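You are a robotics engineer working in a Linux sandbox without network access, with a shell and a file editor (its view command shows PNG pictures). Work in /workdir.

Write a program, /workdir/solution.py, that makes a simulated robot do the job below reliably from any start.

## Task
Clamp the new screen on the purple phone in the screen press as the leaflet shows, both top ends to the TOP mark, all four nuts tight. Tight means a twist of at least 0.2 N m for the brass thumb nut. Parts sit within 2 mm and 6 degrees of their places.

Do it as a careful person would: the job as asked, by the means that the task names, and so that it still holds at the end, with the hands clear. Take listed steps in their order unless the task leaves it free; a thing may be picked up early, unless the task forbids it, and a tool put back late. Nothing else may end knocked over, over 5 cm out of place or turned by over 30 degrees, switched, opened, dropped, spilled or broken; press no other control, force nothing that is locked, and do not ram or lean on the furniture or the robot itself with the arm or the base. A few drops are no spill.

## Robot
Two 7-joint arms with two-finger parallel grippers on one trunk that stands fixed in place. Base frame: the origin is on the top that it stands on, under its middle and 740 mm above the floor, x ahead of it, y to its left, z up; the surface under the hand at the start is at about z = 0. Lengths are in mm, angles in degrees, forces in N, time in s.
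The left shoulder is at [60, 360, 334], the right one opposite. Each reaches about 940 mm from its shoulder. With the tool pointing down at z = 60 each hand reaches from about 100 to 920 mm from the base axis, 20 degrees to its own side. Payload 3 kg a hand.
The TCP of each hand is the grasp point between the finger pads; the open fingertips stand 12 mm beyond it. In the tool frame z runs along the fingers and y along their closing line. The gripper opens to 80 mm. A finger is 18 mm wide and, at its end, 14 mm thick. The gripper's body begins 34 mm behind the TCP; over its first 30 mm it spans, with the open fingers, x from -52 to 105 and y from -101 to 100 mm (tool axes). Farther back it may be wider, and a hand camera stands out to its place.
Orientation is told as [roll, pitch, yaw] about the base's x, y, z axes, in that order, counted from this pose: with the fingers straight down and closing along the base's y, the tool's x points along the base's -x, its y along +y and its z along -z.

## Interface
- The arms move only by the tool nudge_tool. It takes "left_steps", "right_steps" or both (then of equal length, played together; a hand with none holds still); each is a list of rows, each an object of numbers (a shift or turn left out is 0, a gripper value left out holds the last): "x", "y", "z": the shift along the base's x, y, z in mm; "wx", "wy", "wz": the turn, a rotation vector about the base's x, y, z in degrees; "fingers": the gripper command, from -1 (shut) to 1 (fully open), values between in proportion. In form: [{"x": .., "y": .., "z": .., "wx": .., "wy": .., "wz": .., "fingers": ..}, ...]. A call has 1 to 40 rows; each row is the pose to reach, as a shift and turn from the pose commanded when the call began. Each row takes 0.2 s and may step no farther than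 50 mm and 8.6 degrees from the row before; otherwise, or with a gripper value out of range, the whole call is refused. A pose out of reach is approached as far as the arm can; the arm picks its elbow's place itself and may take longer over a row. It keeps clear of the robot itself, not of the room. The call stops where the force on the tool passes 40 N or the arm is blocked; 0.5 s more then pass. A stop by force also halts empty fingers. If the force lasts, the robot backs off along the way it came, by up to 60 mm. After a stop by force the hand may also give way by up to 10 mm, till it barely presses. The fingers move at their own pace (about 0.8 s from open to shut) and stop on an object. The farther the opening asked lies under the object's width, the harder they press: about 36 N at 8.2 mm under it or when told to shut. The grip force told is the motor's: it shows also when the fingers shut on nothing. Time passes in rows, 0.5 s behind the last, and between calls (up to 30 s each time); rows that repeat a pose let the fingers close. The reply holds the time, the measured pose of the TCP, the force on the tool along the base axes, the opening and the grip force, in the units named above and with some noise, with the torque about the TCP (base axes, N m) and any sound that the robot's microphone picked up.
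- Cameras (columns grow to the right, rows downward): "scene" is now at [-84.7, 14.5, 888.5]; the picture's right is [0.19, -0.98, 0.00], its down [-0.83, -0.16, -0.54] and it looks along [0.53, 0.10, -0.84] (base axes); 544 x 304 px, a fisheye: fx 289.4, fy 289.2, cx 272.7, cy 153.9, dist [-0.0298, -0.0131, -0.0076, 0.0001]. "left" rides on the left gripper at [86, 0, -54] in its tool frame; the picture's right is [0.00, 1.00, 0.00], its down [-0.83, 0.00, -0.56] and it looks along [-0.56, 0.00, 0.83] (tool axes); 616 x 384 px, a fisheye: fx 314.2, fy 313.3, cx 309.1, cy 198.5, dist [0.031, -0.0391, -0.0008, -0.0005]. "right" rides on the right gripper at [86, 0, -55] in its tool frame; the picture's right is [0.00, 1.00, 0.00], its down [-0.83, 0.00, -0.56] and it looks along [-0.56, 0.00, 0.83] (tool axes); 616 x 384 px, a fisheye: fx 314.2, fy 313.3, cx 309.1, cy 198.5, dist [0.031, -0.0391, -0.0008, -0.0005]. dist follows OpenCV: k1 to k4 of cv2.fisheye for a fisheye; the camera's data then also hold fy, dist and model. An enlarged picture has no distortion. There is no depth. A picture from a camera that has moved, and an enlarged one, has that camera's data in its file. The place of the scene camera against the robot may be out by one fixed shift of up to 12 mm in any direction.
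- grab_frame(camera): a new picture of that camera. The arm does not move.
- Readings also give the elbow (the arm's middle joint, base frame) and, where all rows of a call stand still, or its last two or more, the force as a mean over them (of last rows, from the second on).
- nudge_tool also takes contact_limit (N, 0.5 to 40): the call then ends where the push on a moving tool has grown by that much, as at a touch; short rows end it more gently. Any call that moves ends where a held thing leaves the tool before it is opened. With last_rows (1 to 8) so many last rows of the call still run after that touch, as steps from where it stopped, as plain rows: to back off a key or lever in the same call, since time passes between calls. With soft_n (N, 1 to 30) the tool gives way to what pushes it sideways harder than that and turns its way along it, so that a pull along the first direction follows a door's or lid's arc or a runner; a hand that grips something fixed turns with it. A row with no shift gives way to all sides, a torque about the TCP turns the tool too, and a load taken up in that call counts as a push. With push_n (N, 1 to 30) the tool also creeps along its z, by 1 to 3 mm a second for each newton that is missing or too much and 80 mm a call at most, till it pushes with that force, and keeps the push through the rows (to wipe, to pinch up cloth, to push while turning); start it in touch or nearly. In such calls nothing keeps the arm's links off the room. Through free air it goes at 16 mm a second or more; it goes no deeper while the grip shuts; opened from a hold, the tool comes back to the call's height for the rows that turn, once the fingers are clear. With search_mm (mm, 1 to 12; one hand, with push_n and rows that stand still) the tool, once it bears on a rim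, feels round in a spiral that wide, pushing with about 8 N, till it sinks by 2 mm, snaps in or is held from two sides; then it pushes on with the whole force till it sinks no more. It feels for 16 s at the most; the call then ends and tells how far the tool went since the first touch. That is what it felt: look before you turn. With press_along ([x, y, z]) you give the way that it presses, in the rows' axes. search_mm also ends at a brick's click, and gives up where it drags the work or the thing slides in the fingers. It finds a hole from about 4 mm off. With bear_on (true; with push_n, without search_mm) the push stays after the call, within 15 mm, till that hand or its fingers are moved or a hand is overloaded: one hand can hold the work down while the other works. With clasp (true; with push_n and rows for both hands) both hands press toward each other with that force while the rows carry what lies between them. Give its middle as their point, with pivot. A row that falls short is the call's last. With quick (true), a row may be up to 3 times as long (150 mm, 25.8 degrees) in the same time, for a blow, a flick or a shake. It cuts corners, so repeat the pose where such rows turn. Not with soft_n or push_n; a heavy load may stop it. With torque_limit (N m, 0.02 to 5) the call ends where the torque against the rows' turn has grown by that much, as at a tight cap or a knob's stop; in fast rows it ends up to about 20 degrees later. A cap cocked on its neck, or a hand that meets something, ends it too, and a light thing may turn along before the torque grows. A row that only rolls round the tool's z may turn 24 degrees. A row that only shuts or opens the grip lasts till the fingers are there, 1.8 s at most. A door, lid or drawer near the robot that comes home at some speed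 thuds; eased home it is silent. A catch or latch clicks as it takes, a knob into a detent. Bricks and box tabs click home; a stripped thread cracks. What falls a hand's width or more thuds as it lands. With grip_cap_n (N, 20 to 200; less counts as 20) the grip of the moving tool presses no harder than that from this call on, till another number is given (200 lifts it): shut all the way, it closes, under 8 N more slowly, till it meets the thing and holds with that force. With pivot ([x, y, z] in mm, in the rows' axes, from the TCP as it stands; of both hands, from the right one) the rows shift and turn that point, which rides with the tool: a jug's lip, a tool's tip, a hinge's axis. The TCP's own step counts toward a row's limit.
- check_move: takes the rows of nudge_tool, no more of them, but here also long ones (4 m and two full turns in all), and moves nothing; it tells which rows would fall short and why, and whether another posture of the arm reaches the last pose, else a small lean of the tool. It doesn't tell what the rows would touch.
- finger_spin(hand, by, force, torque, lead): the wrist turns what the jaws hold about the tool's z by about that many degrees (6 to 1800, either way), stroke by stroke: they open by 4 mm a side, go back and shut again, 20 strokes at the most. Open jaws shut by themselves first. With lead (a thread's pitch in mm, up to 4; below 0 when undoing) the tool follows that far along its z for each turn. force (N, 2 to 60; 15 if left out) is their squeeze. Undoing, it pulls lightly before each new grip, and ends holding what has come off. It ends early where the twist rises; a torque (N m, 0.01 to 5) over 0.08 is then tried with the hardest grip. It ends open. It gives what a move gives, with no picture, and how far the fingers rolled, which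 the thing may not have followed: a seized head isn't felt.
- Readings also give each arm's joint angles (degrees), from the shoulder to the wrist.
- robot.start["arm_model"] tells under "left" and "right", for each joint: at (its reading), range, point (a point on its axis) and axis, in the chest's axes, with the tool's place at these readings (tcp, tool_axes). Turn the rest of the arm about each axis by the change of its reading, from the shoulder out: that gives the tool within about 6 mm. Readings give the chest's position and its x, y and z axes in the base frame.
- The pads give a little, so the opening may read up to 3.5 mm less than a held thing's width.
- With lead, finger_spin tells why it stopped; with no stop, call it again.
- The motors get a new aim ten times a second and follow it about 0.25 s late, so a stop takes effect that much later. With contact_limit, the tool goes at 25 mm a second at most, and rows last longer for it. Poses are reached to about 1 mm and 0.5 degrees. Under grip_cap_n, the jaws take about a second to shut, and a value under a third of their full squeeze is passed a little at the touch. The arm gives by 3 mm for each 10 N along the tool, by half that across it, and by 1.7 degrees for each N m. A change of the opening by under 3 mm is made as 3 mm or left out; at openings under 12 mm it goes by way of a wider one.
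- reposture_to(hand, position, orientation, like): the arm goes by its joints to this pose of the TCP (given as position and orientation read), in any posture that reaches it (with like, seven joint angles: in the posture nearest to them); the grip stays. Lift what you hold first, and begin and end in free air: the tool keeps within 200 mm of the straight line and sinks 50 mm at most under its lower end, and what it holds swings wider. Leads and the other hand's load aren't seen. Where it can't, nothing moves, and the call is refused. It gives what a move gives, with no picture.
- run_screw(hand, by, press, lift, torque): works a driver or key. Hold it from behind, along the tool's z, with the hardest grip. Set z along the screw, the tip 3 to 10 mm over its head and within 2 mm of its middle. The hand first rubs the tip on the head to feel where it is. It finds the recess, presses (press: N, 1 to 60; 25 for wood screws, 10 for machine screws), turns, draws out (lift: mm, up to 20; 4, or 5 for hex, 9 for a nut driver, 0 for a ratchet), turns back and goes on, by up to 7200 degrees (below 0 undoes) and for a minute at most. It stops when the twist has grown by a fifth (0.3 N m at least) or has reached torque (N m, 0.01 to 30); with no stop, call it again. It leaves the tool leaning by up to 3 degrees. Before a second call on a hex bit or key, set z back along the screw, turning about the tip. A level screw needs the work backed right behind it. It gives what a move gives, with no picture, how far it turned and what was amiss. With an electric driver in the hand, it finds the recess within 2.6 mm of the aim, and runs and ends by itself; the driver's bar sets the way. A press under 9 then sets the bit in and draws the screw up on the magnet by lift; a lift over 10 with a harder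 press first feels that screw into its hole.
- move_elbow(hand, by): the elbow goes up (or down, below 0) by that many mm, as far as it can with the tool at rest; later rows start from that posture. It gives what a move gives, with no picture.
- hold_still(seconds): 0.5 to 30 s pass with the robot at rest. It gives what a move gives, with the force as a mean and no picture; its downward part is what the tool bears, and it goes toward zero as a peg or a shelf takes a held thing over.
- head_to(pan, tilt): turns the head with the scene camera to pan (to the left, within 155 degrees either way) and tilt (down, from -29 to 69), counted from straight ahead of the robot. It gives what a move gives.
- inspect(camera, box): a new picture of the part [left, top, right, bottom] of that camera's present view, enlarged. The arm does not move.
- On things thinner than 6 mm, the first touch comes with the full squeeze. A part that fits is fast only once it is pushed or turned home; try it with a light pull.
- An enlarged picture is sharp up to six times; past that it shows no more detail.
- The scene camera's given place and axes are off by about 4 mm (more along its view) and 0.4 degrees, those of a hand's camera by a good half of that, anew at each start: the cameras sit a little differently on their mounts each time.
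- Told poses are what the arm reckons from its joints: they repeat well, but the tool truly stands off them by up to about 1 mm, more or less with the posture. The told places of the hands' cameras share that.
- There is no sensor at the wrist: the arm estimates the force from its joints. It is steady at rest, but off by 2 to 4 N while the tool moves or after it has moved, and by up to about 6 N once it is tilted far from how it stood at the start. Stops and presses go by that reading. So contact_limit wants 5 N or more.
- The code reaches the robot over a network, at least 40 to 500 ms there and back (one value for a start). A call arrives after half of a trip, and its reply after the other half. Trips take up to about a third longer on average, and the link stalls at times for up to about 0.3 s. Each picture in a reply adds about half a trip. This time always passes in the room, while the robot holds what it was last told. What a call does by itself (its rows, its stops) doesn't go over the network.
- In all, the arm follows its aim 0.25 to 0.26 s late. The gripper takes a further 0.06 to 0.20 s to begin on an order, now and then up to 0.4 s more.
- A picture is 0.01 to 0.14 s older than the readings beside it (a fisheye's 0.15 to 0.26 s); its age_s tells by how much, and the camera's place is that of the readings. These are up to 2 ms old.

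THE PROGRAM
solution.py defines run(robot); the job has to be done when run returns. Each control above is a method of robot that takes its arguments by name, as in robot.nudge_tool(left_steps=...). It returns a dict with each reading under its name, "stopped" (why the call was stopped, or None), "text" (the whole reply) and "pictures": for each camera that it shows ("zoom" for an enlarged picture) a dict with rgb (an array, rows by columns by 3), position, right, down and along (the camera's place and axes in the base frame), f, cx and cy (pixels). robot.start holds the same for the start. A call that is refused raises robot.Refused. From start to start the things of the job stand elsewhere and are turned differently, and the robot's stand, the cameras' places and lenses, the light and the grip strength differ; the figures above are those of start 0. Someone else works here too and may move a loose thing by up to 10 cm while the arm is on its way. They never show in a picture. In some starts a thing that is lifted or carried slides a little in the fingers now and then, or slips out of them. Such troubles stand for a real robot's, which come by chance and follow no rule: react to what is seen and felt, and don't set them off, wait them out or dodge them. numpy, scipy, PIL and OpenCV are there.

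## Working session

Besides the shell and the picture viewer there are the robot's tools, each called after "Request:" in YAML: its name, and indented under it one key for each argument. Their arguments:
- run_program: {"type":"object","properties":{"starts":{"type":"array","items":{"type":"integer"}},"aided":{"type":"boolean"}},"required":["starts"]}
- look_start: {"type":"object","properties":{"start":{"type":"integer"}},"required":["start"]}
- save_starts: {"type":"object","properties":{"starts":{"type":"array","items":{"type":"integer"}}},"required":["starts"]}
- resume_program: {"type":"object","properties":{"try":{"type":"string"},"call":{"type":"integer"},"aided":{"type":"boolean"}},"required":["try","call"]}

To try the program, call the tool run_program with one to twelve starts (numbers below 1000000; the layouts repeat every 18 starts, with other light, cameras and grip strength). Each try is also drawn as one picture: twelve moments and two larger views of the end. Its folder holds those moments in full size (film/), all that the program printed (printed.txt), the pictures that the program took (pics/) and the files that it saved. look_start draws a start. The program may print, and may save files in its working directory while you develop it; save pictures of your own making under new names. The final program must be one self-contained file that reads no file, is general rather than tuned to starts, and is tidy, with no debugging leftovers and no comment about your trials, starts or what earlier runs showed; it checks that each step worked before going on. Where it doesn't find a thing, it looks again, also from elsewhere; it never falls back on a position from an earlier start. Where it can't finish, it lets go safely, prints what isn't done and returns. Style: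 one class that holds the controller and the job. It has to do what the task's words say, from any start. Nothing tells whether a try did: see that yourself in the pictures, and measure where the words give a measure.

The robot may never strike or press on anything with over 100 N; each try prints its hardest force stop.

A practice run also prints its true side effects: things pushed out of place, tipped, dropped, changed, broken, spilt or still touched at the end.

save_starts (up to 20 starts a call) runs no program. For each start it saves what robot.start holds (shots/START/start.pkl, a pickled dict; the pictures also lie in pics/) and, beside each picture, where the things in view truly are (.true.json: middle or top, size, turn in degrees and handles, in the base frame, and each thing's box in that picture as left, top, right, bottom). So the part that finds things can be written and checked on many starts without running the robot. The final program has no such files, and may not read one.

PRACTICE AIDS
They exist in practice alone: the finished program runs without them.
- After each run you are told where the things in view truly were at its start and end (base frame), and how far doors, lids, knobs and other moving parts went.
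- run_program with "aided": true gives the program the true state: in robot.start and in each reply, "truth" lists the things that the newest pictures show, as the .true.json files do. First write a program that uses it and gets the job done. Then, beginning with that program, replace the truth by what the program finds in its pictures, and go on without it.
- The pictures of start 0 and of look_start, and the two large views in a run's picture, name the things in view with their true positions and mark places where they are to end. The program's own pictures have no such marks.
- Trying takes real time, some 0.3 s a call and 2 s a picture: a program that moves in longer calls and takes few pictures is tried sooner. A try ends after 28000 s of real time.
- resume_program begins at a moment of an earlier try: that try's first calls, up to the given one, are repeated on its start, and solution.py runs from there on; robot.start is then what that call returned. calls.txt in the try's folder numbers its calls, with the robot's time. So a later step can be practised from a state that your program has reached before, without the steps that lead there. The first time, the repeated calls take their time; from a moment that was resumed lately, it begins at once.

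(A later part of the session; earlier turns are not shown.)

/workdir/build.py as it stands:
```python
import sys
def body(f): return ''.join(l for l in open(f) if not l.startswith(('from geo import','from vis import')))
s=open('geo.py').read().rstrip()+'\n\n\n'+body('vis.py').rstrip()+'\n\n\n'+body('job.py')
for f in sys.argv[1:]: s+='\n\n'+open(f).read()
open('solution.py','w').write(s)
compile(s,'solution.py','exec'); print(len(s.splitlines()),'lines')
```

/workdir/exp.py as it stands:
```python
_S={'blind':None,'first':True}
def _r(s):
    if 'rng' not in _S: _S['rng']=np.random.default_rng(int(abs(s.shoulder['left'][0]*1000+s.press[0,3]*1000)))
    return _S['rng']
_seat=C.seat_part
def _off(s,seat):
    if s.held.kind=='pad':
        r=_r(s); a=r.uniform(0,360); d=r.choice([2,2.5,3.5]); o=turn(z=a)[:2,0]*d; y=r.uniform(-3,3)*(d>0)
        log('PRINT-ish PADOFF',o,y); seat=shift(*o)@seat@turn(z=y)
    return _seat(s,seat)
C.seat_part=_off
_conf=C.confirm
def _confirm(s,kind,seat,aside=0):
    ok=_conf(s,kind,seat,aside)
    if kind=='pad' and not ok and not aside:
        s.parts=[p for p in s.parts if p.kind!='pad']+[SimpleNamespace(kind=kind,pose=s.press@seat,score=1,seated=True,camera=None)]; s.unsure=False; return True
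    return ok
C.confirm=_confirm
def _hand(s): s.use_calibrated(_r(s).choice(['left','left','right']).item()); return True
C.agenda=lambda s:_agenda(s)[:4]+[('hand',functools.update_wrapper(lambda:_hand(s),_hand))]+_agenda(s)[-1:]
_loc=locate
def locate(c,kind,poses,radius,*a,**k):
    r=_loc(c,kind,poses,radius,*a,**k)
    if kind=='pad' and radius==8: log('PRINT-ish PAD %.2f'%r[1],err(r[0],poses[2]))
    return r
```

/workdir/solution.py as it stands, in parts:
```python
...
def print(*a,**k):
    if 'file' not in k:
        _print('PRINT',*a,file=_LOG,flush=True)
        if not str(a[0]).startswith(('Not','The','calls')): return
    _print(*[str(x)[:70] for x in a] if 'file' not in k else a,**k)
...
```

Request:
run_program:
  starts: [721,762,850,851,852,853,854,855]
  aided: true

```text
start 721: the program ran to its end; ended at 192 s after 134 calls; force stops 0; side effects: none; picture: runs/034_start721/film.png
truly, at the start (base frame, mm): purple phone body middle [223.0, 170.0, 14.0], turned -88.0 degrees; replacement screen middle [308.0, 170.0, 11.0], turned -92.0 degrees; yellow pressure pad middle [424.0, 240.0, 8.0], turned -146.0 degrees; red clamp bar middle [220.0, -206.0, 8.0], turned -104.0 degrees; red clamp bar middle [253.0, -270.0, 8.0], turned -88.0 degrees; white stop sleeve middle [427.0, -1.0, 14.0], turned 175.0 degrees; thick washer middle [218.0, -330.0, 12.0], turned -90.0 degrees; white stop sleeve middle [428.0, -180.0, 14.0], turned -32.0 degrees; thick washer middle [218.0, -375.0, 12.0], turned -90.0 degrees; white stop sleeve middle [365.0, -71.0, 14.0], turned 89.0 degrees; thick washer middle [278.0, -330.0, 12.0], turned -90.0 degrees; white stop sleeve middle [444.0, 26.0, 14.0], turned 1.0 degrees; thick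 washer middle [278.0, -375.0, 12.0], turned -90.0 degrees; brass thumb nut middle [441.0, -257.0, 11.0], turned 58.0 degrees; brass thumb nut middle [377.0, -152.0, 11.0], turned 72.0 degrees; brass thumb nut middle [349.0, -307.0, 11.0], turned 10.0 degrees
truly, at the end (base frame, mm): purple phone body middle [263.0, -65.0, 21.0], turned -90.0 degrees; replacement screen middle [263.0, -65.0, 26.0], turned -90.0 degrees; yellow pressure pad middle [264.0, -65.0, 32.0], turned -90.0 degrees; red clamp bar middle [220.0, -206.0, 8.0], turned -104.0 degrees; red clamp bar middle [253.0, -270.0, 8.0], turned -88.0 degrees; white stop sleeve middle [427.0, -1.0, 14.0], turned 175.0 degrees; thick washer middle [218.0, -330.0, 12.0], turned -90.0 degrees; white stop sleeve middle [428.0, -180.0, 14.0], turned -32.0 degrees; thick washer middle [218.0, -375.0, 12.0], turned -90.0 degrees; white stop sleeve middle [365.0, -71.0, 14.0], turned 89.0 degrees; thick washer middle [278.0, -330.0, 12.0], turned -90.0 degrees; white stop sleeve middle [444.0, 26.0, 14.0], turned 1.0 degrees; thick washer middle [278.0, -375.0, 12.0], turned -90.0 degrees; brass thumb nut middle [441.0, -257.0, 11.0], turned 58.0 degrees; brass thumb nut middle [377.0, -152.0, 11.0], turned 72.0 degrees; brass thumb nut middle [349.0, -307.0, 11.0], turned 10.0 degrees
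The screen is clamped and all four nuts are tight.
calls {'calls': 134, 'pics': 31} cpu 20 real 324

start 762: the program ran to its end; ended at 315 s after 158 calls; force stops 0; side effects: none; picture: runs/034_start762/film.png
truly, at the start (base frame, mm): purple phone body middle [273.0, 220.0, 14.0], turned -88.0 degrees; replacement screen middle [358.0, 220.0, 11.0], turned -92.0 degrees; yellow pressure pad middle [476.0, 292.0, 8.0], turned -21.0 degrees; red clamp bar middle [116.0, -109.0, 5.0], turned 177.0 degrees; red clamp bar middle [281.0, -190.0, 8.0], turned 115.0 degrees; white stop sleeve middle [482.0, 21.0, 14.0], turned -65.0 degrees; thick washer middle [268.0, -280.0, 12.0], turned -90.0 degrees; white stop sleeve middle [473.0, -46.0, 14.0], turned 31.0 degrees; thick washer middle [268.0, -325.0, 12.0], turned -90.0 degrees; white stop sleeve middle [354.0, 103.0, 14.0], turned 75.0 degrees; thick washer middle [328.0, -280.0, 12.0], turned -90.0 degrees; white stop sleeve middle [484.0, 121.0, 14.0], turned -97.0 degrees; thick washer middle [328.0, -325.0, 12.0], turned -90.0 degrees; brass thumb nut middle [494.0, 82.0, 11.0], turned -5.0 degrees; brass thumb nut middle [429.0, -131.0, 11.0], turned 15.0 degrees; brass thumb nut middle [457.0, -262.0, 11.0], turned -164.0 degrees
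truly, at the end (base frame, mm): purple phone body middle [313.0, -15.0, 21.0], turned -90.0 degrees; replacement screen middle [313.0, -15.0, 26.0], turned -90.0 degrees; yellow pressure pad middle [313.0, -14.0, 32.0], turned -90.0 degrees; red clamp bar middle [116.0, -109.0, 5.0], turned 177.0 degrees; red clamp bar middle [281.0, -190.0, 8.0], turned 115.0 degrees; white stop sleeve middle [482.0, 21.0, 14.0], turned -65.0 degrees; thick washer middle [268.0, -280.0, 12.0], turned -90.0 degrees; white stop sleeve middle [473.0, -46.0, 14.0], turned 31.0 degrees; thick washer middle [268.0, -325.0, 12.0], turned -90.0 degrees; white stop sleeve middle [354.0, 103.0, 14.0], turned 75.0 degrees; thick washer middle [328.0, -280.0, 12.0], turned -90.0 degrees; white stop sleeve middle [484.0, 121.0, 14.0], turned -97.0 degrees; thick washer middle [328.0, -325.0, 12.0], turned -90.0 degrees; brass thumb nut middle [494.0, 82.0, 11.0], turned -5.0 degrees; brass thumb nut middle [429.0, -131.0, 11.0], turned 15.0 degrees; brass thumb nut middle [457.0, -262.0, 11.0], turned -164.0 degrees
The screen is clamped and all four nuts are tight.
calls {'calls': 158, 'pics': 32} cpu 38 real 448

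start 850: the program ran to its end; ended at 182 s after 125 calls; force stops 0; side effects: none; picture: runs/034_start850/film.png
truly, at the start (base frame, mm): purple phone body middle [223.0, 270.0, 14.0], turned -88.0 degrees; replacement screen middle [308.0, 270.0, 11.0], turned -92.0 degrees; yellow pressure pad middle [415.0, 356.0, 8.0], turned 54.0 degrees; red clamp bar middle [253.0, -115.0, 8.0], turned -90.0 degrees; red clamp bar middle [122.0, -193.0, 7.0], turned -103.0 degrees; white stop sleeve middle [418.0, 2.0, 14.0], turned 85.0 degrees; thick washer middle [218.0, -230.0, 12.0], turned -90.0 degrees; white stop sleeve middle [426.0, 53.0, 14.0], turned -54.0 degrees; thick washer middle [218.0, -275.0, 12.0], turned -90.0 degrees; white stop sleeve middle [390.0, -168.0, 14.0], turned -135.0 degrees; thick washer middle [278.0, -230.0, 12.0], turned -90.0 degrees; white stop sleeve middle [361.0, 179.0, 14.0], turned -123.0 degrees; thick washer middle [278.0, -275.0, 12.0], turned -90.0 degrees; brass thumb nut middle [350.0, -106.0, 11.0], turned 47.0 degrees; brass thumb nut middle [430.0, -80.0, 11.0], turned 165.0 degrees; brass thumb nut middle [438.0, -201.0, 11.0], turned -101.0 degrees
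truly, at the end (base frame, mm): purple phone body middle [263.0, 35.0, 21.0], turned -90.0 degrees; replacement screen middle [263.0, 35.0, 26.0], turned -90.0 degrees; yellow pressure pad middle [263.0, 36.0, 32.0], turned 90.0 degrees; red clamp bar middle [253.0, -115.0, 8.0], turned -90.0 degrees; red clamp bar middle [122.0, -193.0, 7.0], turned -103.0 degrees; white stop sleeve middle [418.0, 2.0, 14.0], turned 85.0 degrees; thick washer middle [218.0, -230.0, 12.0], turned -90.0 degrees; white stop sleeve middle [426.0, 53.0, 14.0], turned -54.0 degrees; thick washer middle [218.0, -275.0, 12.0], turned -90.0 degrees; white stop sleeve middle [390.0, -168.0, 14.0], turned -135.0 degrees; thick washer middle [278.0, -230.0, 12.0], turned -90.0 degrees; white stop sleeve middle [361.0, 179.0, 14.0], turned -123.0 degrees; thick washer middle [278.0, -275.0, 12.0], turned -90.0 degrees; brass thumb nut middle [350.0, -106.0, 11.0], turned 47.0 degrees; brass thumb nut middle [430.0, -80.0, 11.0], turned 165.0 degrees; brass thumb nut middle [438.0, -201.0, 11.0], turned -101.0 degrees
The screen is clamped and all four nuts are tight.
calls {'calls': 125, 'pics': 27} cpu 21 real 296

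start 851: the program ran to its end; ended at 197 s after 122 calls; force stops 0; side effects: none; picture: runs/034_start851/film.png
truly, at the start (base frame, mm): purple phone body middle [223.0, 270.0, 14.0], turned -88.0 degrees; replacement screen middle [308.0, 270.0, 11.0], turned -92.0 degrees; yellow pressure pad middle [393.0, 270.0, 8.0], turned -87.0 degrees; red clamp bar middle [233.0, -102.0, 8.0], turned 95.0 degrees; red clamp bar middle [204.0, -172.0, 8.0], turned -105.0 degrees; white stop sleeve middle [372.0, 145.0, 14.0], turned 61.0 degrees; thick washer middle [218.0, -230.0, 12.0], turned -90.0 degrees; white stop sleeve middle [461.0, 228.0, 7.0], turned -99.0 degrees; thick washer middle [218.0, -275.0, 12.0], turned -90.0 degrees; white stop sleeve middle [361.0, -135.0, 14.0], turned -102.0 degrees; thick washer middle [278.0, -230.0, 12.0], turned -90.0 degrees; white stop sleeve middle [360.0, 66.0, 14.0], turned 86.0 degrees; thick washer middle [278.0, -275.0, 12.0], turned -90.0 degrees; brass thumb nut middle [420.0, -103.0, 11.0], turned -136.0 degrees; brass thumb nut middle [442.0, -52.0, 11.0], turned -15.0 degrees; brass thumb nut middle [333.0, -234.0, 11.0], turned 150.0 degrees
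truly, at the end (base frame, mm): purple phone body middle [263.0, 35.0, 21.0], turned -90.0 degrees; replacement screen middle [263.0, 35.0, 26.0], turned -90.0 degrees; yellow pressure pad middle [264.0, 35.0, 32.0], turned -90.0 degrees; red clamp bar middle [233.0, -102.0, 8.0], turned 95.0 degrees; red clamp bar middle [204.0, -172.0, 8.0], turned -105.0 degrees; white stop sleeve middle [372.0, 145.0, 14.0], turned 61.0 degrees; thick washer middle [218.0, -230.0, 12.0], turned -90.0 degrees; white stop sleeve middle [461.0, 228.0, 7.0], turned -99.0 degrees; thick washer middle [218.0, -275.0, 12.0], turned -90.0 degrees; white stop sleeve middle [361.0, -135.0, 14.0], turned -102.0 degrees; thick washer middle [278.0, -230.0, 12.0], turned -90.0 degrees; white stop sleeve middle [360.0, 66.0, 14.0], turned 86.0 degrees; thick washer middle [278.0, -275.0, 12.0], turned -90.0 degrees; brass thumb nut middle [420.0, -103.0, 11.0], turned -136.0 degrees; brass thumb nut middle [442.0, -52.0, 11.0], turned -15.0 degrees; brass thumb nut middle [333.0, -234.0, 11.0], turned 150.0 degrees
The screen is clamped and all four nuts are tight.
calls {'calls': 122, 'pics': 26} cpu 25 real 337

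start 852: the program ran to its end; ended at 262 s after 174 calls; force stops 0; side effects: none; picture: runs/034_start852/film.png
truly, at the start (base frame, mm): purple phone body middle [273.0, 220.0, 14.0], turned -88.0 degrees; replacement screen middle [358.0, 220.0, 11.0], turned -92.0 degrees; yellow pressure pad middle [476.0, 292.0, 8.0], turned -21.0 degrees; red clamp bar middle [116.0, -109.0, 5.0], turned 177.0 degrees; red clamp bar middle [281.0, -190.0, 8.0], turned 115.0 degrees; white stop sleeve middle [482.0, 21.0, 14.0], turned -65.0 degrees; thick washer middle [268.0, -280.0, 12.0], turned -90.0 degrees; white stop sleeve middle [473.0, -46.0, 14.0], turned 31.0 degrees; thick washer middle [268.0, -325.0, 12.0], turned -90.0 degrees; white stop sleeve middle [354.0, 103.0, 14.0], turned 75.0 degrees; thick washer middle [328.0, -280.0, 12.0], turned -90.0 degrees; white stop sleeve middle [484.0, 121.0, 14.0], turned -97.0 degrees; thick washer middle [328.0, -325.0, 12.0], turned -90.0 degrees; brass thumb nut middle [494.0, 82.0, 11.0], turned -5.0 degrees; brass thumb nut middle [429.0, -131.0, 11.0], turned 15.0 degrees; brass thumb nut middle [457.0, -262.0, 11.0], turned -164.0 degrees
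truly, at the end (base frame, mm): purple phone body middle [313.0, -15.0, 21.0], turned -90.0 degrees; replacement screen middle [313.0, -15.0, 26.0], turned -90.0 degrees; yellow pressure pad middle [313.0, -15.0, 32.0], turned -90.0 degrees; red clamp bar middle [116.0, -109.0, 5.0], turned 177.0 degrees; red clamp bar middle [281.0, -190.0, 8.0], turned 115.0 degrees; white stop sleeve middle [482.0, 21.0, 14.0], turned -65.0 degrees; thick washer middle [268.0, -280.0, 12.0], turned -90.0 degrees; white stop sleeve middle [473.0, -46.0, 14.0], turned 31.0 degrees; thick washer middle [268.0, -325.0, 12.0], turned -90.0 degrees; white stop sleeve middle [354.0, 103.0, 14.0], turned 75.0 degrees; thick washer middle [328.0, -280.0, 12.0], turned -90.0 degrees; white stop sleeve middle [484.0, 121.0, 14.0], turned -97.0 degrees; thick washer middle [328.0, -325.0, 12.0], turned -90.0 degrees; brass thumb nut middle [494.0, 82.0, 11.0], turned -5.0 degrees; brass thumb nut middle [429.0, -131.0, 11.0], turned 15.0 degrees; brass thumb nut middle [457.0, -262.0, 11.0], turned -164.0 degrees
The screen is clamped and all four nuts are tight.
calls {'calls': 174, 'pics': 34} cpu 42 real 408

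start 853: the program ran to its end; ended at 202 s after 117 calls; force stops 0; side effects: none; picture: runs/034_start853/film.png
truly, at the start (base frame, mm): purple phone body middle [273.0, 170.0, 14.0], turned -88.0 degrees; replacement screen middle [358.0, 170.0, 11.0], turned -92.0 degrees; yellow pressure pad middle [430.0, 266.0, 8.0], turned -89.0 degrees; red clamp bar middle [163.0, -197.0, 5.0], turned -136.0 degrees; red clamp bar middle [303.0, -270.0, 8.0], turned -88.0 degrees; white stop sleeve middle [439.0, -72.0, 14.0], turned -105.0 degrees; thick washer middle [268.0, -330.0, 12.0], turned -90.0 degrees; white stop sleeve middle [461.0, 63.0, 14.0], turned 118.0 degrees; thick washer middle [268.0, -375.0, 12.0], turned -90.0 degrees; white stop sleeve middle [406.0, -188.0, 14.0], turned -151.0 degrees; thick washer middle [328.0, -330.0, 12.0], turned -90.0 degrees; white stop sleeve middle [473.0, -176.0, 14.0], turned -114.0 degrees; thick washer middle [328.0, -375.0, 12.0], turned -90.0 degrees; brass thumb nut middle [486.0, -229.0, 11.0], turned -126.0 degrees; brass thumb nut middle [428.0, -267.0, 11.0], turned -90.0 degrees; brass thumb nut middle [502.0, -414.0, 8.0], turned 6.0 degrees
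truly, at the end (base frame, mm): purple phone body middle [313.0, -65.0, 21.0], turned -90.0 degrees; replacement screen middle [313.0, -65.0, 26.0], turned -90.0 degrees; yellow pressure pad middle [313.0, -65.0, 32.0], turned -90.0 degrees; red clamp bar middle [163.0, -197.0, 5.0], turned -136.0 degrees; red clamp bar middle [303.0, -270.0, 8.0], turned -88.0 degrees; white stop sleeve middle [439.0, -72.0, 14.0], turned -105.0 degrees; thick washer middle [268.0, -330.0, 12.0], turned -90.0 degrees; white stop sleeve middle [461.0, 63.0, 14.0], turned 118.0 degrees; thick washer middle [268.0, -375.0, 12.0], turned -90.0 degrees; white stop sleeve middle [406.0, -188.0, 14.0], turned -151.0 degrees; thick washer middle [328.0, -330.0, 12.0], turned -90.0 degrees; white stop sleeve middle [473.0, -176.0, 14.0], turned -114.0 degrees; thick washer middle [328.0, -375.0, 12.0], turned -90.0 degrees; brass thumb nut middle [486.0, -229.0, 11.0], turned -126.0 degrees; brass thumb nut middle [428.0, -267.0, 11.0], turned -90.0 degrees; brass thumb nut middle [502.0, -414.0, 8.0], turned 6.0 degrees
The screen is clamped and all four nuts are tight.
calls {'calls': 117, 'pics': 26} cpu 20 real 336

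start 854: the program ran to its end; ended at 161 s after 103 calls; force stops 0; side effects: none; picture: runs/034_start854/film.png
truly, at the start (base frame, mm): purple phone body middle [273.0, 270.0, 14.0], turned -88.0 degrees; replacement screen middle [358.0, 270.0, 11.0], turned -92.0 degrees; yellow pressure pad middle [443.0, 270.0, 8.0], turned -87.0 degrees; red clamp bar middle [303.0, -115.0, 8.0], turned -90.0 degrees; red clamp bar middle [103.0, -105.0, 5.0], turned 177.0 degrees; white stop sleeve middle [482.0, 132.0, 14.0], turned -18.0 degrees; thick washer middle [268.0, -230.0, 12.0], turned -90.0 degrees; white stop sleeve middle [435.0, 97.0, 14.0], turned 14.0 degrees; thick washer middle [268.0, -275.0, 12.0], turned -90.0 degrees; white stop sleeve middle [481.0, 64.0, 14.0], turned 127.0 degrees; thick washer middle [328.0, -230.0, 12.0], turned -90.0 degrees; white stop sleeve middle [418.0, -51.0, 14.0], turned 149.0 degrees; thick washer middle [328.0, -275.0, 12.0], turned -90.0 degrees; brass thumb nut middle [409.0, -92.0, 11.0], turned -15.0 degrees; brass thumb nut middle [462.0, -121.0, 11.0], turned -76.0 degrees; brass thumb nut middle [469.0, -262.0, 11.0], turned -16.0 degrees
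truly, at the end (base frame, mm): purple phone body middle [313.0, 35.0, 21.0], turned -90.0 degrees; replacement screen middle [313.0, 35.0, 26.0], turned -90.0 degrees; yellow pressure pad middle [313.0, 35.0, 32.0], turned -90.0 degrees; red clamp bar middle [303.0, -115.0, 8.0], turned -90.0 degrees; red clamp bar middle [103.0, -105.0, 5.0], turned 177.0 degrees; white stop sleeve middle [482.0, 132.0, 14.0], turned -18.0 degrees; thick washer middle [268.0, -230.0, 12.0], turned -90.0 degrees; white stop sleeve middle [435.0, 97.0, 14.0], turned 14.0 degrees; thick washer middle [268.0, -275.0, 12.0], turned -90.0 degrees; white stop sleeve middle [481.0, 64.0, 14.0], turned 127.0 degrees; thick washer middle [328.0, -230.0, 12.0], turned -90.0 degrees; white stop sleeve middle [418.0, -51.0, 14.0], turned 149.0 degrees; thick washer middle [328.0, -275.0, 12.0], turned -90.0 degrees; brass thumb nut middle [409.0, -92.0, 11.0], turned -15.0 degrees; brass thumb nut middle [462.0, -121.0, 11.0], turned -76.0 degrees; brass thumb nut middle [469.0, -262.0, 11.0], turned -16.0 degrees
The screen is clamped and all four nuts are tight.
calls {'calls': 103, 'pics': 23} cpu 18 real 280

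start 855: the program ran to its end; ended at 172 s after 106 calls; force stops 0; side effects: none; picture: runs/034_start855/film.png
truly, at the start (base frame, mm): purple phone body middle [273.0, 170.0, 14.0], turned -88.0 degrees; replacement screen middle [358.0, 170.0, 11.0], turned -92.0 degrees; yellow pressure pad middle [475.0, 257.0, 8.0], turned -162.0 degrees; red clamp bar middle [303.0, -215.0, 8.0], turned -90.0 degrees; red clamp bar middle [232.0, -273.0, 8.0], turned -86.0 degrees; white stop sleeve middle [496.0, -156.0, 14.0], turned 95.0 degrees; thick washer middle [268.0, -330.0, 12.0], turned -90.0 degrees; white stop sleeve middle [489.0, -217.0, 14.0], turned -55.0 degrees; thick washer middle [268.0, -375.0, 12.0], turned -90.0 degrees; white stop sleeve middle [474.0, 48.0, 14.0], turned 52.0 degrees; thick washer middle [328.0, -330.0, 12.0], turned -90.0 degrees; white stop sleeve middle [396.0, 80.0, 14.0], turned 99.0 degrees; thick washer middle [328.0, -375.0, 12.0], turned -90.0 degrees; brass thumb nut middle [436.0, -118.0, 11.0], turned 133.0 degrees; brass thumb nut middle [370.0, -265.0, 11.0], turned 89.0 degrees; brass thumb nut middle [507.0, -408.0, 8.0], turned 106.0 degrees
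truly, at the end (base frame, mm): purple phone body middle [313.0, -65.0, 21.0], turned -90.0 degrees; replacement screen middle [313.0, -65.0, 26.0], turned -90.0 degrees; yellow pressure pad middle [312.0, -65.0, 32.0], turned -90.0 degrees; red clamp bar middle [303.0, -215.0, 8.0], turned -90.0 degrees; red clamp bar middle [232.0, -273.0, 8.0], turned -86.0 degrees; white stop sleeve middle [496.0, -156.0, 14.0], turned 95.0 degrees; thick washer middle [268.0, -330.0, 12.0], turned -90.0 degrees; white stop sleeve middle [489.0, -217.0, 14.0], turned -55.0 degrees; thick washer middle [268.0, -375.0, 12.0], turned -90.0 degrees; white stop sleeve middle [474.0, 48.0, 14.0], turned 52.0 degrees; thick washer middle [328.0, -330.0, 12.0], turned -90.0 degrees; white stop sleeve middle [396.0, 80.0, 14.0], turned 99.0 degrees; thick washer middle [328.0, -375.0, 12.0], turned -90.0 degrees; brass thumb nut middle [436.0, -118.0, 11.0], turned 133.0 degrees; brass thumb nut middle [370.0, -265.0, 11.0], turned 89.0 degrees; brass thumb nut middle [507.0, -408.0, 8.0], turned 106.0 degrees
The screen is clamped and all four nuts are tight.
calls {'calls': 106, 'pics': 23} cpu 19 real 299
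```

```bash
cd /workdir && : > exp.py && python build.py && wc -l solution.py && grep -n "#" solution.py | head -150
```

```text
1935 lines
1935 solution.py
18:# ---------------------------------------------------------------------------------------- dimensions
20:# Length, width, height and corner radius.
24:# The middle and the half sizes of the phone's battery, board and chip, and of the screen's label.
31:# The ribs on which the flat parts are laid out: their places along the part, and their half sizes.
35:# ------------------------------------------------------------------------------------------ geometry
210:# The foot and the bracket of the post that carries the head, and the feet of the arms; then what stands on them.
217:# -------------------------------------------------------------------------------------------- vision
288:SEEN, SURE = 0.5, 0.66  # the least score of a fit that counts, and of one that is acted on
289:NEAR, FAR = (10, 10, 3, 6, 6, 5), (10, 10, 2, 1, 1, 5)  # how freely a resting part is fitted, from a hand and from the head
293:# An edge model has a row for each sample: its point, its tangent, and the normals of the wall and the cap that meet there.
331:    if kind == 'loaded press':  # with its bars on
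343:    rim = top - (kind == 'phone')  # the phone's edges are bevelled
508:        if kind in COLOUR and kind not in BORE:  # it cannot stand in something else
510:        if kind in ROUND and abs(pose[2, 2]) < 0.8:  # on its side it has few marks to be known by
642:    if kind == 'washer' and 0 < angle(pose[:3, 2], UP) < 15:  # a small tilt hardly shows in its outline
651:    if kind == 'nut' and sharp:  # only its hub tells which way round it lies
687:    # The unknowns: the mount's error, the press's shift and turn, and the arm's own small error at each picture.
713:# ------------------------------------------------------------------------------------ hands and arms
717:TIP = 12.3  # the fingertips stand this far beyond the TCP
718:ELBOW_SPAN = -465, 415  # the range of y in which an elbow is clear of what stands beside the table
719:STRETCH = 20  # the most rows that are played between two looks at the elbow
720:AT_EASE = [0, -20, 0, 150, 0, 50, 0]  # the joint angles of an arm that points straight ahead and down
821:# ------------------------------------------------------------------------------------------- the job
823:# The steps of the leaflet: each part, and the seat of its middle in the press's frame.
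829:# How high over a part's underside the fingertips may end, the best first.
832:# The pitches of the tool, and its places along the part, with which a part can be put in its seat.
837:THIN = ('screen', 'washer')  # where these lie on a bare top, the fingertips feel down to it
838:NUT_GRIP = 8.5  # the height of the TCP over the middle of a nut that it turns
839:JAW_GAP = 3.5  # between each open finger and the part
841:TABLE = (290, 0), (350, 560)  # the middle and the half sizes of the area that is searched
842:SPOTS = [np.array([x, y, 10]) for y in (-420, -250, -80, 80, 250, 420) for x in (200, 410)]  # where the hands search
843:TRAVEL_FLOOR = 34  # no loose part stands higher
860:        self.aim = {hand: self.tool(hand) for hand in HANDS}  # the commanded poses, from which rows are counted
866:        self.press = self.mat = self.leaflet = None  # the mat's frame is that of the press as first seen
869:        self.laid_out = {}  # where a kind of part has lain on its ribs
870:        self.dragged = []  # the ways in which the part that is wanted has been drawn so far
871:        self.snags = []  # where the fingertips have met something that is not known otherwise
872:        self.barred = {hand: [] for hand in HANDS}  # poses that the arm has turned out not to reach
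873:        self.hand = None  # the hand at work; the other one is parked
874:        self.held = self.grasp = None  # the part in it, and the tool's pose in that part's frame
876:        self.troubles = 0  # how often the present step has gone wrong; each time its part is looked at from another side
877:        self.unsure = False  # whether a part may have come to lie in its seat unseen
879:    # -------------------------------------------------------------------------------------- controls
929:    # ---------------------------------------------------------------------------- the room, as known
969:    # --------------------------------------------------------------------------------------- motion
990:        beside = np.linalg.norm((apply(pose, (0, 0, -250)) - self.shoulder[hand] * (1, -1, 1))[:2])  # from the other shoulder
991:        fold = 30 if turning else 60 if hand == 'left' else 85  # a tightly folded arm does not turn a nut on the spot
994:        if hand == 'left':  # its elbow swings out toward the wall where the upper arm leans back
1088:        if len(poses) > 3:  # after a longer free move the tool stands close to its aim, so the record of that is set right
1135:    # --------------------------------------------------------------------------------------- seeing
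1238:        if near and pose[2, 3] < RIB_TOP:  # no rib can be where a part lies that low
1313:    # ------------------------------------------------------------------------------------- planning
1370:            corner = 9 * np.sin(np.radians(abs(pitch))) * (kind != 'washer' or rank > 0)  # beside a rib it may hang lower
1449:        if kind == 'sleeve' or kind == 'nut' and abs(tilt - 90) < 10:  # by its ends
1486:    # ------------------------------------------------------------------------------------- handling
1509:        for _ in range(3):  # fingertips that rub on the mat may be stopped on their way
1572:        expected, rolls = DOWN @ inverse(self.grasp), (0, -8, 8) if kind == 'washer' else (0,)  # only a washer may sit askew
1581:        if kind in ROUND:  # its distance is the least sure: within that doubt it is taken not to have slid sideways
1604:            if better > score + min(0.02 * np.linalg.norm(place_of(found - press)), 0.15):  # the farther off, the clearer it must be
1654:        home = goal[2, 3] + max(overhang(kind, self.grasp, target), 0)  # the fingertips may land first
1660:            if abs(rise) > 2:  # that end is caught on the guides
1738:        leeway = 1.4 if kind == 'pad' else 4.5 if kind in ROUND else 2.5  # a round part so near can only be on its stud
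1760:            if kind == 'nut' and np.linalg.norm((part.pose - self.press @ seat)[:2, 3]) < 4.5:  # it is on its stud after all
1785:            if kind == 'nut' and angle(self.tool()[:3, 2], -UP) < 1.5:  # one that is held askew is left to be taken anew
1841:            hold = pose @ plan.grasp if left_at is None else left_at  # the fingers have centred it where they let go
1887:        if not any(map(self.in_reach, itertools.islice(self.routes(self.gate()), 3))):  # the arm has wound itself up
```

```bash
cd /workdir && grep -n "^class \|^def \|    def \|^import\|^from\|print(\|open(\|imwrite" solution.py
```

```text
7:import contextlib
8:import functools
9:import heapq
10:import itertools
11:from types import SimpleNamespace
13:import cv2
14:import numpy as np
15:from scipy.optimize import least_squares, linprog
16:from scipy.spatial.transform import Rotation
40:def shift(x=0., y=0., z=0.):
46:def turn(x=0., y=0., z=0.):
53:def pose_of(place, axes):
59:def inverse(pose):
66:def apply(pose, points):
70:def place_of(pose):
74:def moved(pose, by=(0, 0, 0), rotation=(0, 0, 0)):
81:def rotation_between(start, end):
85:def unit(vectors):
90:def angle(a, b):
94:def heading(vector):
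98:def wrap(degrees):
102:def box(xs, ys, zs, radius=0, pose=np.eye(4)):
108:def part_solid(kind, pose):
112:def distance(solid, points):
121:def extent(solid):
126:def top_of(solid):
130:def hidden(points, eye, solids):
141:def height_span(kind, pose):
148:def grid(xs, ys, zs, radius):
152:def part_balls(kind, pose):
159:def clearance(poses, balls, solids):
170:def settled(kind, pose, solids):
184:def press_solids(pose):
194:def mat_solid(press):
198:def peg_solids(press):
202:def leaflet_solid(pose):
206:def levelled(pose):
220:def make_camera(picture):
228:def posed(camera, pose):
232:def project(camera, points):
243:def in_picture(camera, pixels, margin=2):
247:def in_view(camera, place, occluders):
251:def sample(camera, pixels):
256:def drop_to(eye, points, z):
261:def top_view(camera, centre, half, step):
273:def colour_mask(colour, image):
294:def line(start, end, count, wall=(0, 0, 0), cap=UP):
300:def circle(radius, z, count, cap=1, wall=1, x=0., y=0.):
306:def rectangle(half_x, half_y, z, corner, counts, cap=1, middle=(0, 0)):
315:def edge_model(kind):
354:def visible_edges(kind, pose, eye, occluders=()):
372:def shown_share(camera, kind, pose, occluders):
378:def match_edges(camera, pose, points, tangents, reach):
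397:def fit(cameras, kind, pose, reach, spread, occluders=()):
413:        def errors(trial):
432:def slide_templates(camera, kind, poses, radius, step, occluders=()):
466:def colour_share(camera, kind, pose, occluders=()):
468:    def share(colour, points, otherwise=0):
486:def stands_out(camera, kind, pose):
499:def locate(camera, kind, poses, radius, spread, occluders=(), tries=4):
520:def resting_poses(kind, eye, place, floors, yaws=()):
533:def leaning_poses(kind, eye, place, floors, yaws):
540:def refit(camera, kind, pose, score, occluders):
552:def find_part(camera, kind, place, radius, yaws, floors, occluders):
565:def patch_mask(kind, image, valid):
577:def paint(mask, corner, eye, solid, value):
586:def detect(camera, kind, centre, half, floors=None, occluders=(), carriers=()):
623:def on_floor(camera, kind, pose, floors, slack):
634:def at_rest(camera, kind, pose, floors, solids):
649:def in_order(camera, kind, pose, sharp):
662:def patch_colours(camera, pose, xs, ys, z):
668:def top_end_first(camera, kind, pose):
670:    def green_share(way):
677:def lettering(camera, press):
683:def hand_eye(cameras, presses, occluders):
690:    def unpack(x):
695:    def residuals(x):
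723:def tool_pose(place, yaw=0., pitch=0., roll=0.):
727:def raised(pose, by):
731:def raised_solid(solid, by):
735:def backed(pose, by):
739:def grip_width(kind, grasp):
743:def yaw_and_lean(pose):
748:def make_arm(start, hand):
755:def arm_joints(arm, angles):
765:def tracked(arm, angles, goal, swing=0):
777:def arm_room(arm, angles):
786:def postures(arm, angles, poses, least_room, swing=0):
793:def hand_balls(opening):
806:def finger_solids(pose, opening):
811:def crowding(gap):
816:def overhang(kind, grasp, pose):
847:def hover(plan):
854:class ScreenClamping:
857:    def __init__(self, robot):
881:    def call(self, control, **arguments):
886:    def tool(self, hand=None):
891:    def opening(self):
894:    def joints(self):
897:    def rows(self, poses, **extra):
906:    def follow(self, poses, opening=None, **options):
917:    def set_fingers(self, opening, **options):
920:    def zoom(self, name, place, radius):
931:    def floor_at(self, place):
934:    def underside(self, part):
937:    def things(self, without=None):
944:    def obstacles(self, without=None):
948:    def seated_solids(self, but_colour=None):
951:    def supports(self, kind):
956:    def at_press(self, part, within):
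959:    def floors(self, kind, near, place):
971:    def arm_bearing(self, hand, pose):
977:    def arm_shape(self, hand, pose):
987:    def strain(self, hand, pose, turning=False):
998:    def between(self, start, goal, step=40, twist=8):
1005:    def moving_balls(self):
1010:    def next_stretch(self, angles, start, poses):
1022:    def in_reach(self, poses):
1033:    def routes(self, goal):
1044:        def gap(i, j):
1058:    def repose(self, pose, posture):
1066:    def mind_elbow(self, poses=()):
1075:    def play(self, poses, opening=None):
1091:    def try_travel(self, goal, opening=None, then=()):
1100:    def travel(self, goal, opening=None, then=(), bound_for=None):
1107:    def glide(self, goal, step=20):
1110:    def feel_down(self, goal, step=2., force=8):
1118:    def gate(self):
1122:    def park(self):
1129:    def use(self, hand):
1137:    def overview(self, pan):
1144:    def get_bearings(self):
1169:    def calibrate(self, hand):
1192:    def use_calibrated(self, hand):
1197:    def occluders(self, near):
1201:    def take_stock(self, camera, centre, half):
1225:    def note(self, kind, pose, score, camera):
1246:    def wanted(self, kind):
1249:    def loose(self, kind):
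1252:    def forget(self, part):
1255:    def viewpoints(self, hand, place, height, like=None):
1269:    def look_at(self, place, height, radius, like=None):
1276:    def examine(self, part, like):
1287:    def look_around(self, place):
1290:    def easier_hand(self, place, turning=False):
1294:    def search(self, kind):
1315:    def room_for(self, kind, grasp, pose, solids):
1322:    def is_barred(self, hand, pose):
1326:    def plans(self, part, options, direct=False, hands=HANDS):
1330:        def offer(cost, check, *choice):
1334:        def effort(hand, pose, lift, turning=False):
1338:        def check_pick(cost, hand, grasp, targets):
1343:        def choose_targets(cost, hand, grasp, targets):
1348:        def check_put(cost, hand, grasp, target):
1364:    def grasps(self, kind, pitches, offsets, on_edge=False):
1374:    def side_grasps(self, part):
1383:    def direct_plans(self, part, seat):
1394:    def free_places(self, part, lean):
1414:    def resting_places(self, part):
1423:    def tilting_options(self, part, lean, spots, offsets=(0,)):
1431:    def round_options(self, part):
1441:        def handy(spot):
1455:    def staging_plans(self, part):
1472:    def plans_for(self, part, seat):
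1476:    def feasible(self, plan):
1488:    def sight_again(self, part):
1499:    def pick(self, plan):
1519:    def way_out(self):
1521:        def gap(way, solids):
1529:    def drag_out(self, part):
1535:        def merit(way):
1561:    def grips(self):
1564:    def check_grip(self):
1568:    def sight_in_hand(self, camera):
1586:    def look_ahead(self):
1590:    def sight_press(self, camera, reach=30):
1618:    def seat_part(self, seat):
1639:    def check_washer(self, camera, target):
1651:    def lower(self, target):
1675:    def rise_of_top_end(self):
1680:    def set_down(self, target):
1687:    def let_go(self):
1692:    def back_out(self):
1696:    def unwind(self):
1702:    def spin(self, seat, height):
1720:    def sight_seat(self, kind, seat, others, aside=0):
1733:    def confirm(self, kind, seat, aside=0):
1747:    def fetch(self, kind, seat):
1774:    def install(self, kind, seat):
1793:    def is_taken(self, seat):
1796:    def fill(self, seat):
1801:    def tighten(self, seat):
1818:    def sight_pad(self, pad, grasp):
1829:    def centre_pad(self):
1851:    def comb(self, camera, kind, centre, yaws):
1861:    def look_for(self, kind, place, yaws):
1871:    def recover(self):
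1903:    def persist(self, action, *arguments):
1914:                print(trouble)
1918:    def agenda(self):
1924:    def run(self):
1931:        print('Not done: ' + ', '.join(undone) if undone else 'The screen is clamped and all four nuts are tight.')
1934:def run(robot):
```

```bash
cd /workdir && python -c "import solution; print('ok')" && sed -n 1,17p solution.py && sed -n 1700,1935p solution.py && mkdir -p bak6 && cp geo.py vis.py job.py solution.py bak6/
```

```text
ok
"""Clamps a new screen on the phone in the screen press, in the order of the leaflet.

Lengths are in mm and angles in degrees. A pose is a 4x4 matrix. A solid is a prism with rounded
corners: (pose, half sizes, corner radius). A part's own frame lies at its middle, x along its length
(toward its top end) and z up. The press's frame lies on the middle of its bed, x toward the TOP mark.
"""
import contextlib
import functools
import heapq
import itertools
from types import SimpleNamespace

import cv2
import numpy as np
from scipy.optimize import least_squares, linprog
from scipy.spatial.transform import Rotation

            self.play([self.aim[self.hand] @ turn(z=roll) for roll in np.linspace(0, 0.6 * excess, 14)[1:]])

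    def spin(self, seat, height):
        """Turns the nut between the fingers, which stands that high over its seat; returns whether it has become tight."""
        for _ in range(6):
            if not self.held:
                place = apply(self.sight_press(self.look_ahead()) @ seat, (0, 0, height + NUT_GRIP))
                self.feel_down(tool_pose(place, yaw_and_lean(self.tool())[0]), 2)
            self.held = None
            reply = self.call('finger_spin', hand=self.hand, by=720, force=15, torque=TORQUE, lead=PITCH)
            self.aim[self.hand] = self.tool()
            if self.opening() < SIZE['nut'][0] + 2 * JAW_GAP:
                self.set_fingers(SIZE['nut'][0] + 3 * JAW_GAP)
            self.unwind()
            height = max(height - reply.get('fingers rolled', 0) / 360 * PITCH, 0)
            if reply['stopped']:
                break
        self.back_out()
        return 'torque asked' in (reply['stopped'] or '')

    def sight_seat(self, kind, seat, others, aside=0):
        """How a part lies against its seat (None where there is none), past the other seated parts."""
        like = moved(self.tool(), rotation=UP * aside)
        camera = self.look_at(place_of(self.press @ seat), 85 if kind in ROUND else 115, 110, like)
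        target = self.sight_press(camera) @ seat
        if kind in ROUND:
            camera = self.zoom(self.hand, place_of(target), 50)
        hiding = press_solids(self.press)[1:] + [part_solid(part.kind, part.pose) for part in others]
        pose, score = max((fit([camera], kind, raised(target, z), 2.5, (2, 2, 2, 3, 3, 3), hiding)
                           for z in ((0, 3, 6) if kind == 'nut' else (0,))), key=lambda result: result[1])
        if score * min(1, 0.3 + colour_share(camera, kind, pose, hiding)) > SURE:
            return inverse(target) @ top_end_first(camera, kind, pose)

    def confirm(self, kind, seat, aside=0):
        """Looks whether a part sits in a seat, and enters it in the list if so."""
        error = self.sight_seat(kind, seat, [part for part in self.parts if part.seated], aside)
        if error is None or angle(error[:3, 2], UP) > 5 or abs(heading(error[:3, 0])) > 3.5:
            return False
        leeway = 1.4 if kind == 'pad' else 4.5 if kind in ROUND else 2.5  # a round part so near can only be on its stud
        if np.linalg.norm(error[:2, 3]) > leeway or abs(error[2, 3] - 0.25) > 2.75 + THREAD_RUN * (kind == 'nut'):
            return False
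        pose = self.press @ seat
        self.parts = [part for part in self.parts if part.kind != kind or np.linalg.norm((part.pose - pose)[:2, 3]) > 13]
        self.parts.append(SimpleNamespace(kind=kind, pose=pose, score=1, seated=True, camera=None))
        self.unsure = False
        return True

    def fetch(self, kind, seat):
        """Picks up a part of a kind and returns the plan for it, or draws one into the open."""
        if not self.loose(kind):
            self.search(kind)
        parts = [part for part in self.loose(kind) if self.at_press(part, 15)] or self.loose(kind)
        plans = [plan for part in parts for plan in itertools.islice(self.direct_plans(part, seat), 1)]
        plans = plans or [plan for part in parts for plan in itertools.islice(self.staging_plans(part), 1)]
        plan = min(plans, key=lambda plan: plan.cost - 3 * plan.part.score, default=None)
        part = plan.part if plan else max(parts, key=lambda part: part.score)
        hand = plan.hand if plan else self.easier_hand(place_of(part.pose) + 100 * UP)
        for _ in range(3):
            self.use_calibrated(hand)
            part = self.examine(part, plan.part.pose @ plan.grasp if plan else self.tool())
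            if kind == 'nut' and np.linalg.norm((part.pose - self.press @ seat)[:2, 3]) < 4.5:  # it is on its stud after all
                part.pose, part.seated = self.press @ seat, True
                return None
            plan = next((plan for plan in itertools.islice(self.plans_for(part, seat), 30)
                         if plan.hand != hand or self.feasible(plan)), None)
            if not plan:
                break
            if plan.hand == hand:
                self.pick(plan)
                return plan
            hand = plan.hand
        self.snags, self.barred = [], {hand: [] for hand in HANDS}
        self.drag_out(part)

    def install(self, kind, seat):
        """Takes a part one stage on toward its seat."""
        if self.unsure and self.hand and self.confirm(kind, seat, 90):
            return
        self.unsure = False
        plan = self.fetch(kind, seat)
        if plan and not plan.direct:
            self.set_down(plan.target)
        elif plan:
            seat = inverse(self.press) @ plan.target
            self.seat_part(raised(seat, THREAD_RUN * (kind == 'nut')))
            if kind == 'nut' and angle(self.tool()[:3, 2], -UP) < 1.5:  # one that is held askew is left to be taken anew
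                plan.part.pose = plan.target
                self.spin(seat, THREAD_RUN)
            else:
                self.let_go()
            if not self.confirm(kind, seat):
                raise RuntimeError('the %s is not seen to sit in its place' % kind)

    def is_taken(self, seat):
        return any(part.seated and np.linalg.norm(place_of(part.pose - self.press @ seat)) < 2 for part in self.parts)

    def fill(self, seat):
        """Works on the first step of the leaflet that is open; returns whether the seat is taken now."""
        self.install(*next(step for step in STEPS if not self.is_taken(step[1])))
        return self.is_taken(seat)

    def tighten(self, seat):
        """Tries a nut once more; returns whether it is down and tight."""
        if not (self.is_taken(seat) or self.fill(seat)):
            return False
        place = place_of(self.press @ seat)
        others = [part for part in self.parts if part.seated and np.linalg.norm(place_of(part.pose) - place) > 1]
        self.use_calibrated(self.easier_hand(place + NUT_GRIP * UP, True))
        before = self.sight_seat('nut', seat, others)
        if before is None:
            self.parts, self.unsure = others, True
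            raise RuntimeError('a nut is not to be seen on its stud')
        height = before[2, 3] * (before[2, 3] > 1.5)
        over = tool_pose(apply(self.press_seen_by[self.hand] @ seat, (0, 0, 30 + NUT_GRIP)))
        over = moved(over, rotation=UP * self.arm_bearing(self.hand, over)[1])
        self.travel(over, 40, [raised(over, -10)])
        return self.spin(seat, height) and height == 0

    def sight_pad(self, pad, grasp):
        """Where the pad lies under the bars and where it belongs, as seen from just above it."""
        seat = inverse(self.press) @ pad.pose
        self.travel(raised(pad.pose @ grasp, 60), SIZE['pad'][1] + 4 * JAW_GAP, bound_for=pad.pose @ grasp)
        camera = self.look_ahead()
        target, hiding = self.sight_press(camera) @ seat, finger_solids(self.tool(), self.opening()) + self.things(pad)
        pose, score = locate(camera, 'pad', [target @ turn(z=yaw) for yaw in YAWS], 8, (3, 3, .3, .2, .2, 2), hiding)
        if score < SEEN:
            raise RuntimeError('the pad is not to be seen')
        return pose, target

    def centre_pad(self):
        """Draws the pad back if it has been knocked aside; returns whether it lies in its place."""
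        pad, left_at = next(part for part in self.parts if part.kind == 'pad'), None
        plan = next(self.plans(pad, [(cost, grasp, [pad.pose]) for cost, grasp in self.grasps('pad', (0,), (0,))]), None)
        if not plan:
            raise RuntimeError('no hand reaches the pad')
        self.use_calibrated(plan.hand)
        for _ in range(5):
            pose, target = self.sight_pad(pad, plan.grasp)
            error = inverse(target) @ pose
            if np.linalg.norm(error[:2, 3]) < (1.5 if left_at is None else 1.1) and abs(heading(error[:3, 0])) < 4:
                return True
            hold = pose @ plan.grasp if left_at is None else left_at  # the fingers have centred it where they let go
            if self.feel_down(hold) > 2:
                raise RuntimeError('a finger met something beside the pad')
            self.set_fingers(0, grip_cap_n=22)
            self.feel_down(moved(hold, place_of(target - pose) * (1, 1, 0), -UP * heading(error[:3, 0])), 1)
            left_at = moved(self.aim[self.hand], place_of(self.tool() - self.aim[self.hand]) * (1, 1, 0))
            self.set_fingers(SIZE['pad'][1] + 4 * JAW_GAP)
            self.back_out()
        return False

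    def comb(self, camera, kind, centre, yaws):
        """Tries a kind of part at every spot round a place, where its colour may not tell it from what it lies on."""
        step, occluders = 28 if kind in ROUND else 50, self.occluders(True)
        for offset in sorted(itertools.product(range(-4, 5), range(-4, 5), [0]), key=np.linalg.norm):
            place = centre + step * np.array(offset)
            if len(self.loose(kind)) < self.wanted(kind) and distance(press_solids(self.press)[0], place * (1, 1, 0)) < 20:
                pose, score = find_part(camera, kind, place, step / 2 + 2, yaws, self.floors(kind, True, place), occluders)
                if score > 0.75:
                    self.note(kind, pose, score, camera)

    def look_for(self, kind, place, yaws):
        """Looks from up to three sides for a part that is missing from the list."""
        place = np.r_[place[:2], self.floors(kind, True, place)[-1] + 5]
        for aside in (0, 120, 120):
            camera = self.look_at(place, 150, 150, moved(self.tool(), rotation=UP * aside))
            self.take_stock(camera, place, 190)
            self.comb(camera, kind, place, yaws)
            if len(self.loose(kind)) == self.wanted(kind):
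                break

    def recover(self):
        """Empties the hand after a mishap and brings it up."""
        if self.hand is None:
            return
        self.aim[self.hand], dropped = self.tool(), None
        for part in self.parts:
            part.score *= 0.95
        if self.held and not self.grips():
            dropped, self.held, self.barred[self.hand] = self.held, None, []
            dropped.pose = self.tool() @ inverse(self.grasp)
            self.set_fingers(self.opening() + 2 * JAW_GAP)
        start = self.tool()
        for clear in (raised(start, max(125 - start[2, 3], 5)), backed(start, 50), moved(start, (30, 0, 50))):
            if self.in_reach(self.between(start, clear, 8)):
                self.glide(clear, 8)
                break
        if not any(map(self.in_reach, itertools.islice(self.routes(self.gate()), 3))):  # the arm has wound itself up
            self.follow(self.between(self.tool(), raised(self.tool(), max(250 - self.tool()[2, 3], 1)), 10))
            self.repose(self.gate(), AT_EASE)
        elif arm_room(self.arms[self.hand], self.joints()) < 0:
            self.travel(self.gate())
        if dropped:
            self.unsure |= self.at_press(dropped, 20)
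            self.forget(dropped)
            self.look_for(dropped.kind, place_of(dropped.pose), heading(dropped.pose[:3, 0]) + np.arange(-30, 31, 5))
        elif self.held:
            plans = self.plans(self.held, [(0, self.grasp, self.resting_places(self.held))], hands=[self.hand])
            plan = next(filter(self.feasible, itertools.islice(plans, 10)), None)
            self.set_down(plan.target if plan else self.held.pose)
        if self.press_lost:
            self.sight_press(self.look_at(place_of(self.press), 200, 200), 110)

    def persist(self, action, *arguments):
        """Repeats an action till it reports success; returns whether it did."""
        troubled, self.troubles = False, 0
        for _ in range(TRIES):
            try:
                if troubled:
                    self.recover()
                troubled = False
                if action(*arguments):
                    return True
            except (RuntimeError, ValueError, self.robot.Refused) as trouble:
                print(trouble)
                troubled, self.troubles = True, self.troubles + 1
        return False

    def agenda(self):
        return ([('find the press and the parts', self.get_bearings)]
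                + [('fit the ' + kind, self.fill, seat) for kind, seat in STEPS]
                + [('tighten the nut', self.tighten, seat) for kind, seat in STEPS if kind == 'nut']
                + [('centre the pad', self.centre_pad)])

    def run(self):
        agenda = self.agenda()
        while agenda and self.persist(*agenda[0][1:]):
            agenda.pop(0)
        for action in [self.recover] * bool(agenda) + [self.park]:
            self.persist(lambda: action() or True)
        undone = ['%s (%d)' % (task, len(list(items))) for task, items in itertools.groupby(item[0] for item in agenda)]
        print('Not done: ' + ', '.join(undone) if undone else 'The screen is clamped and all four nuts are tight.')


def run(robot):
    ScreenClamping(robot).run()
```

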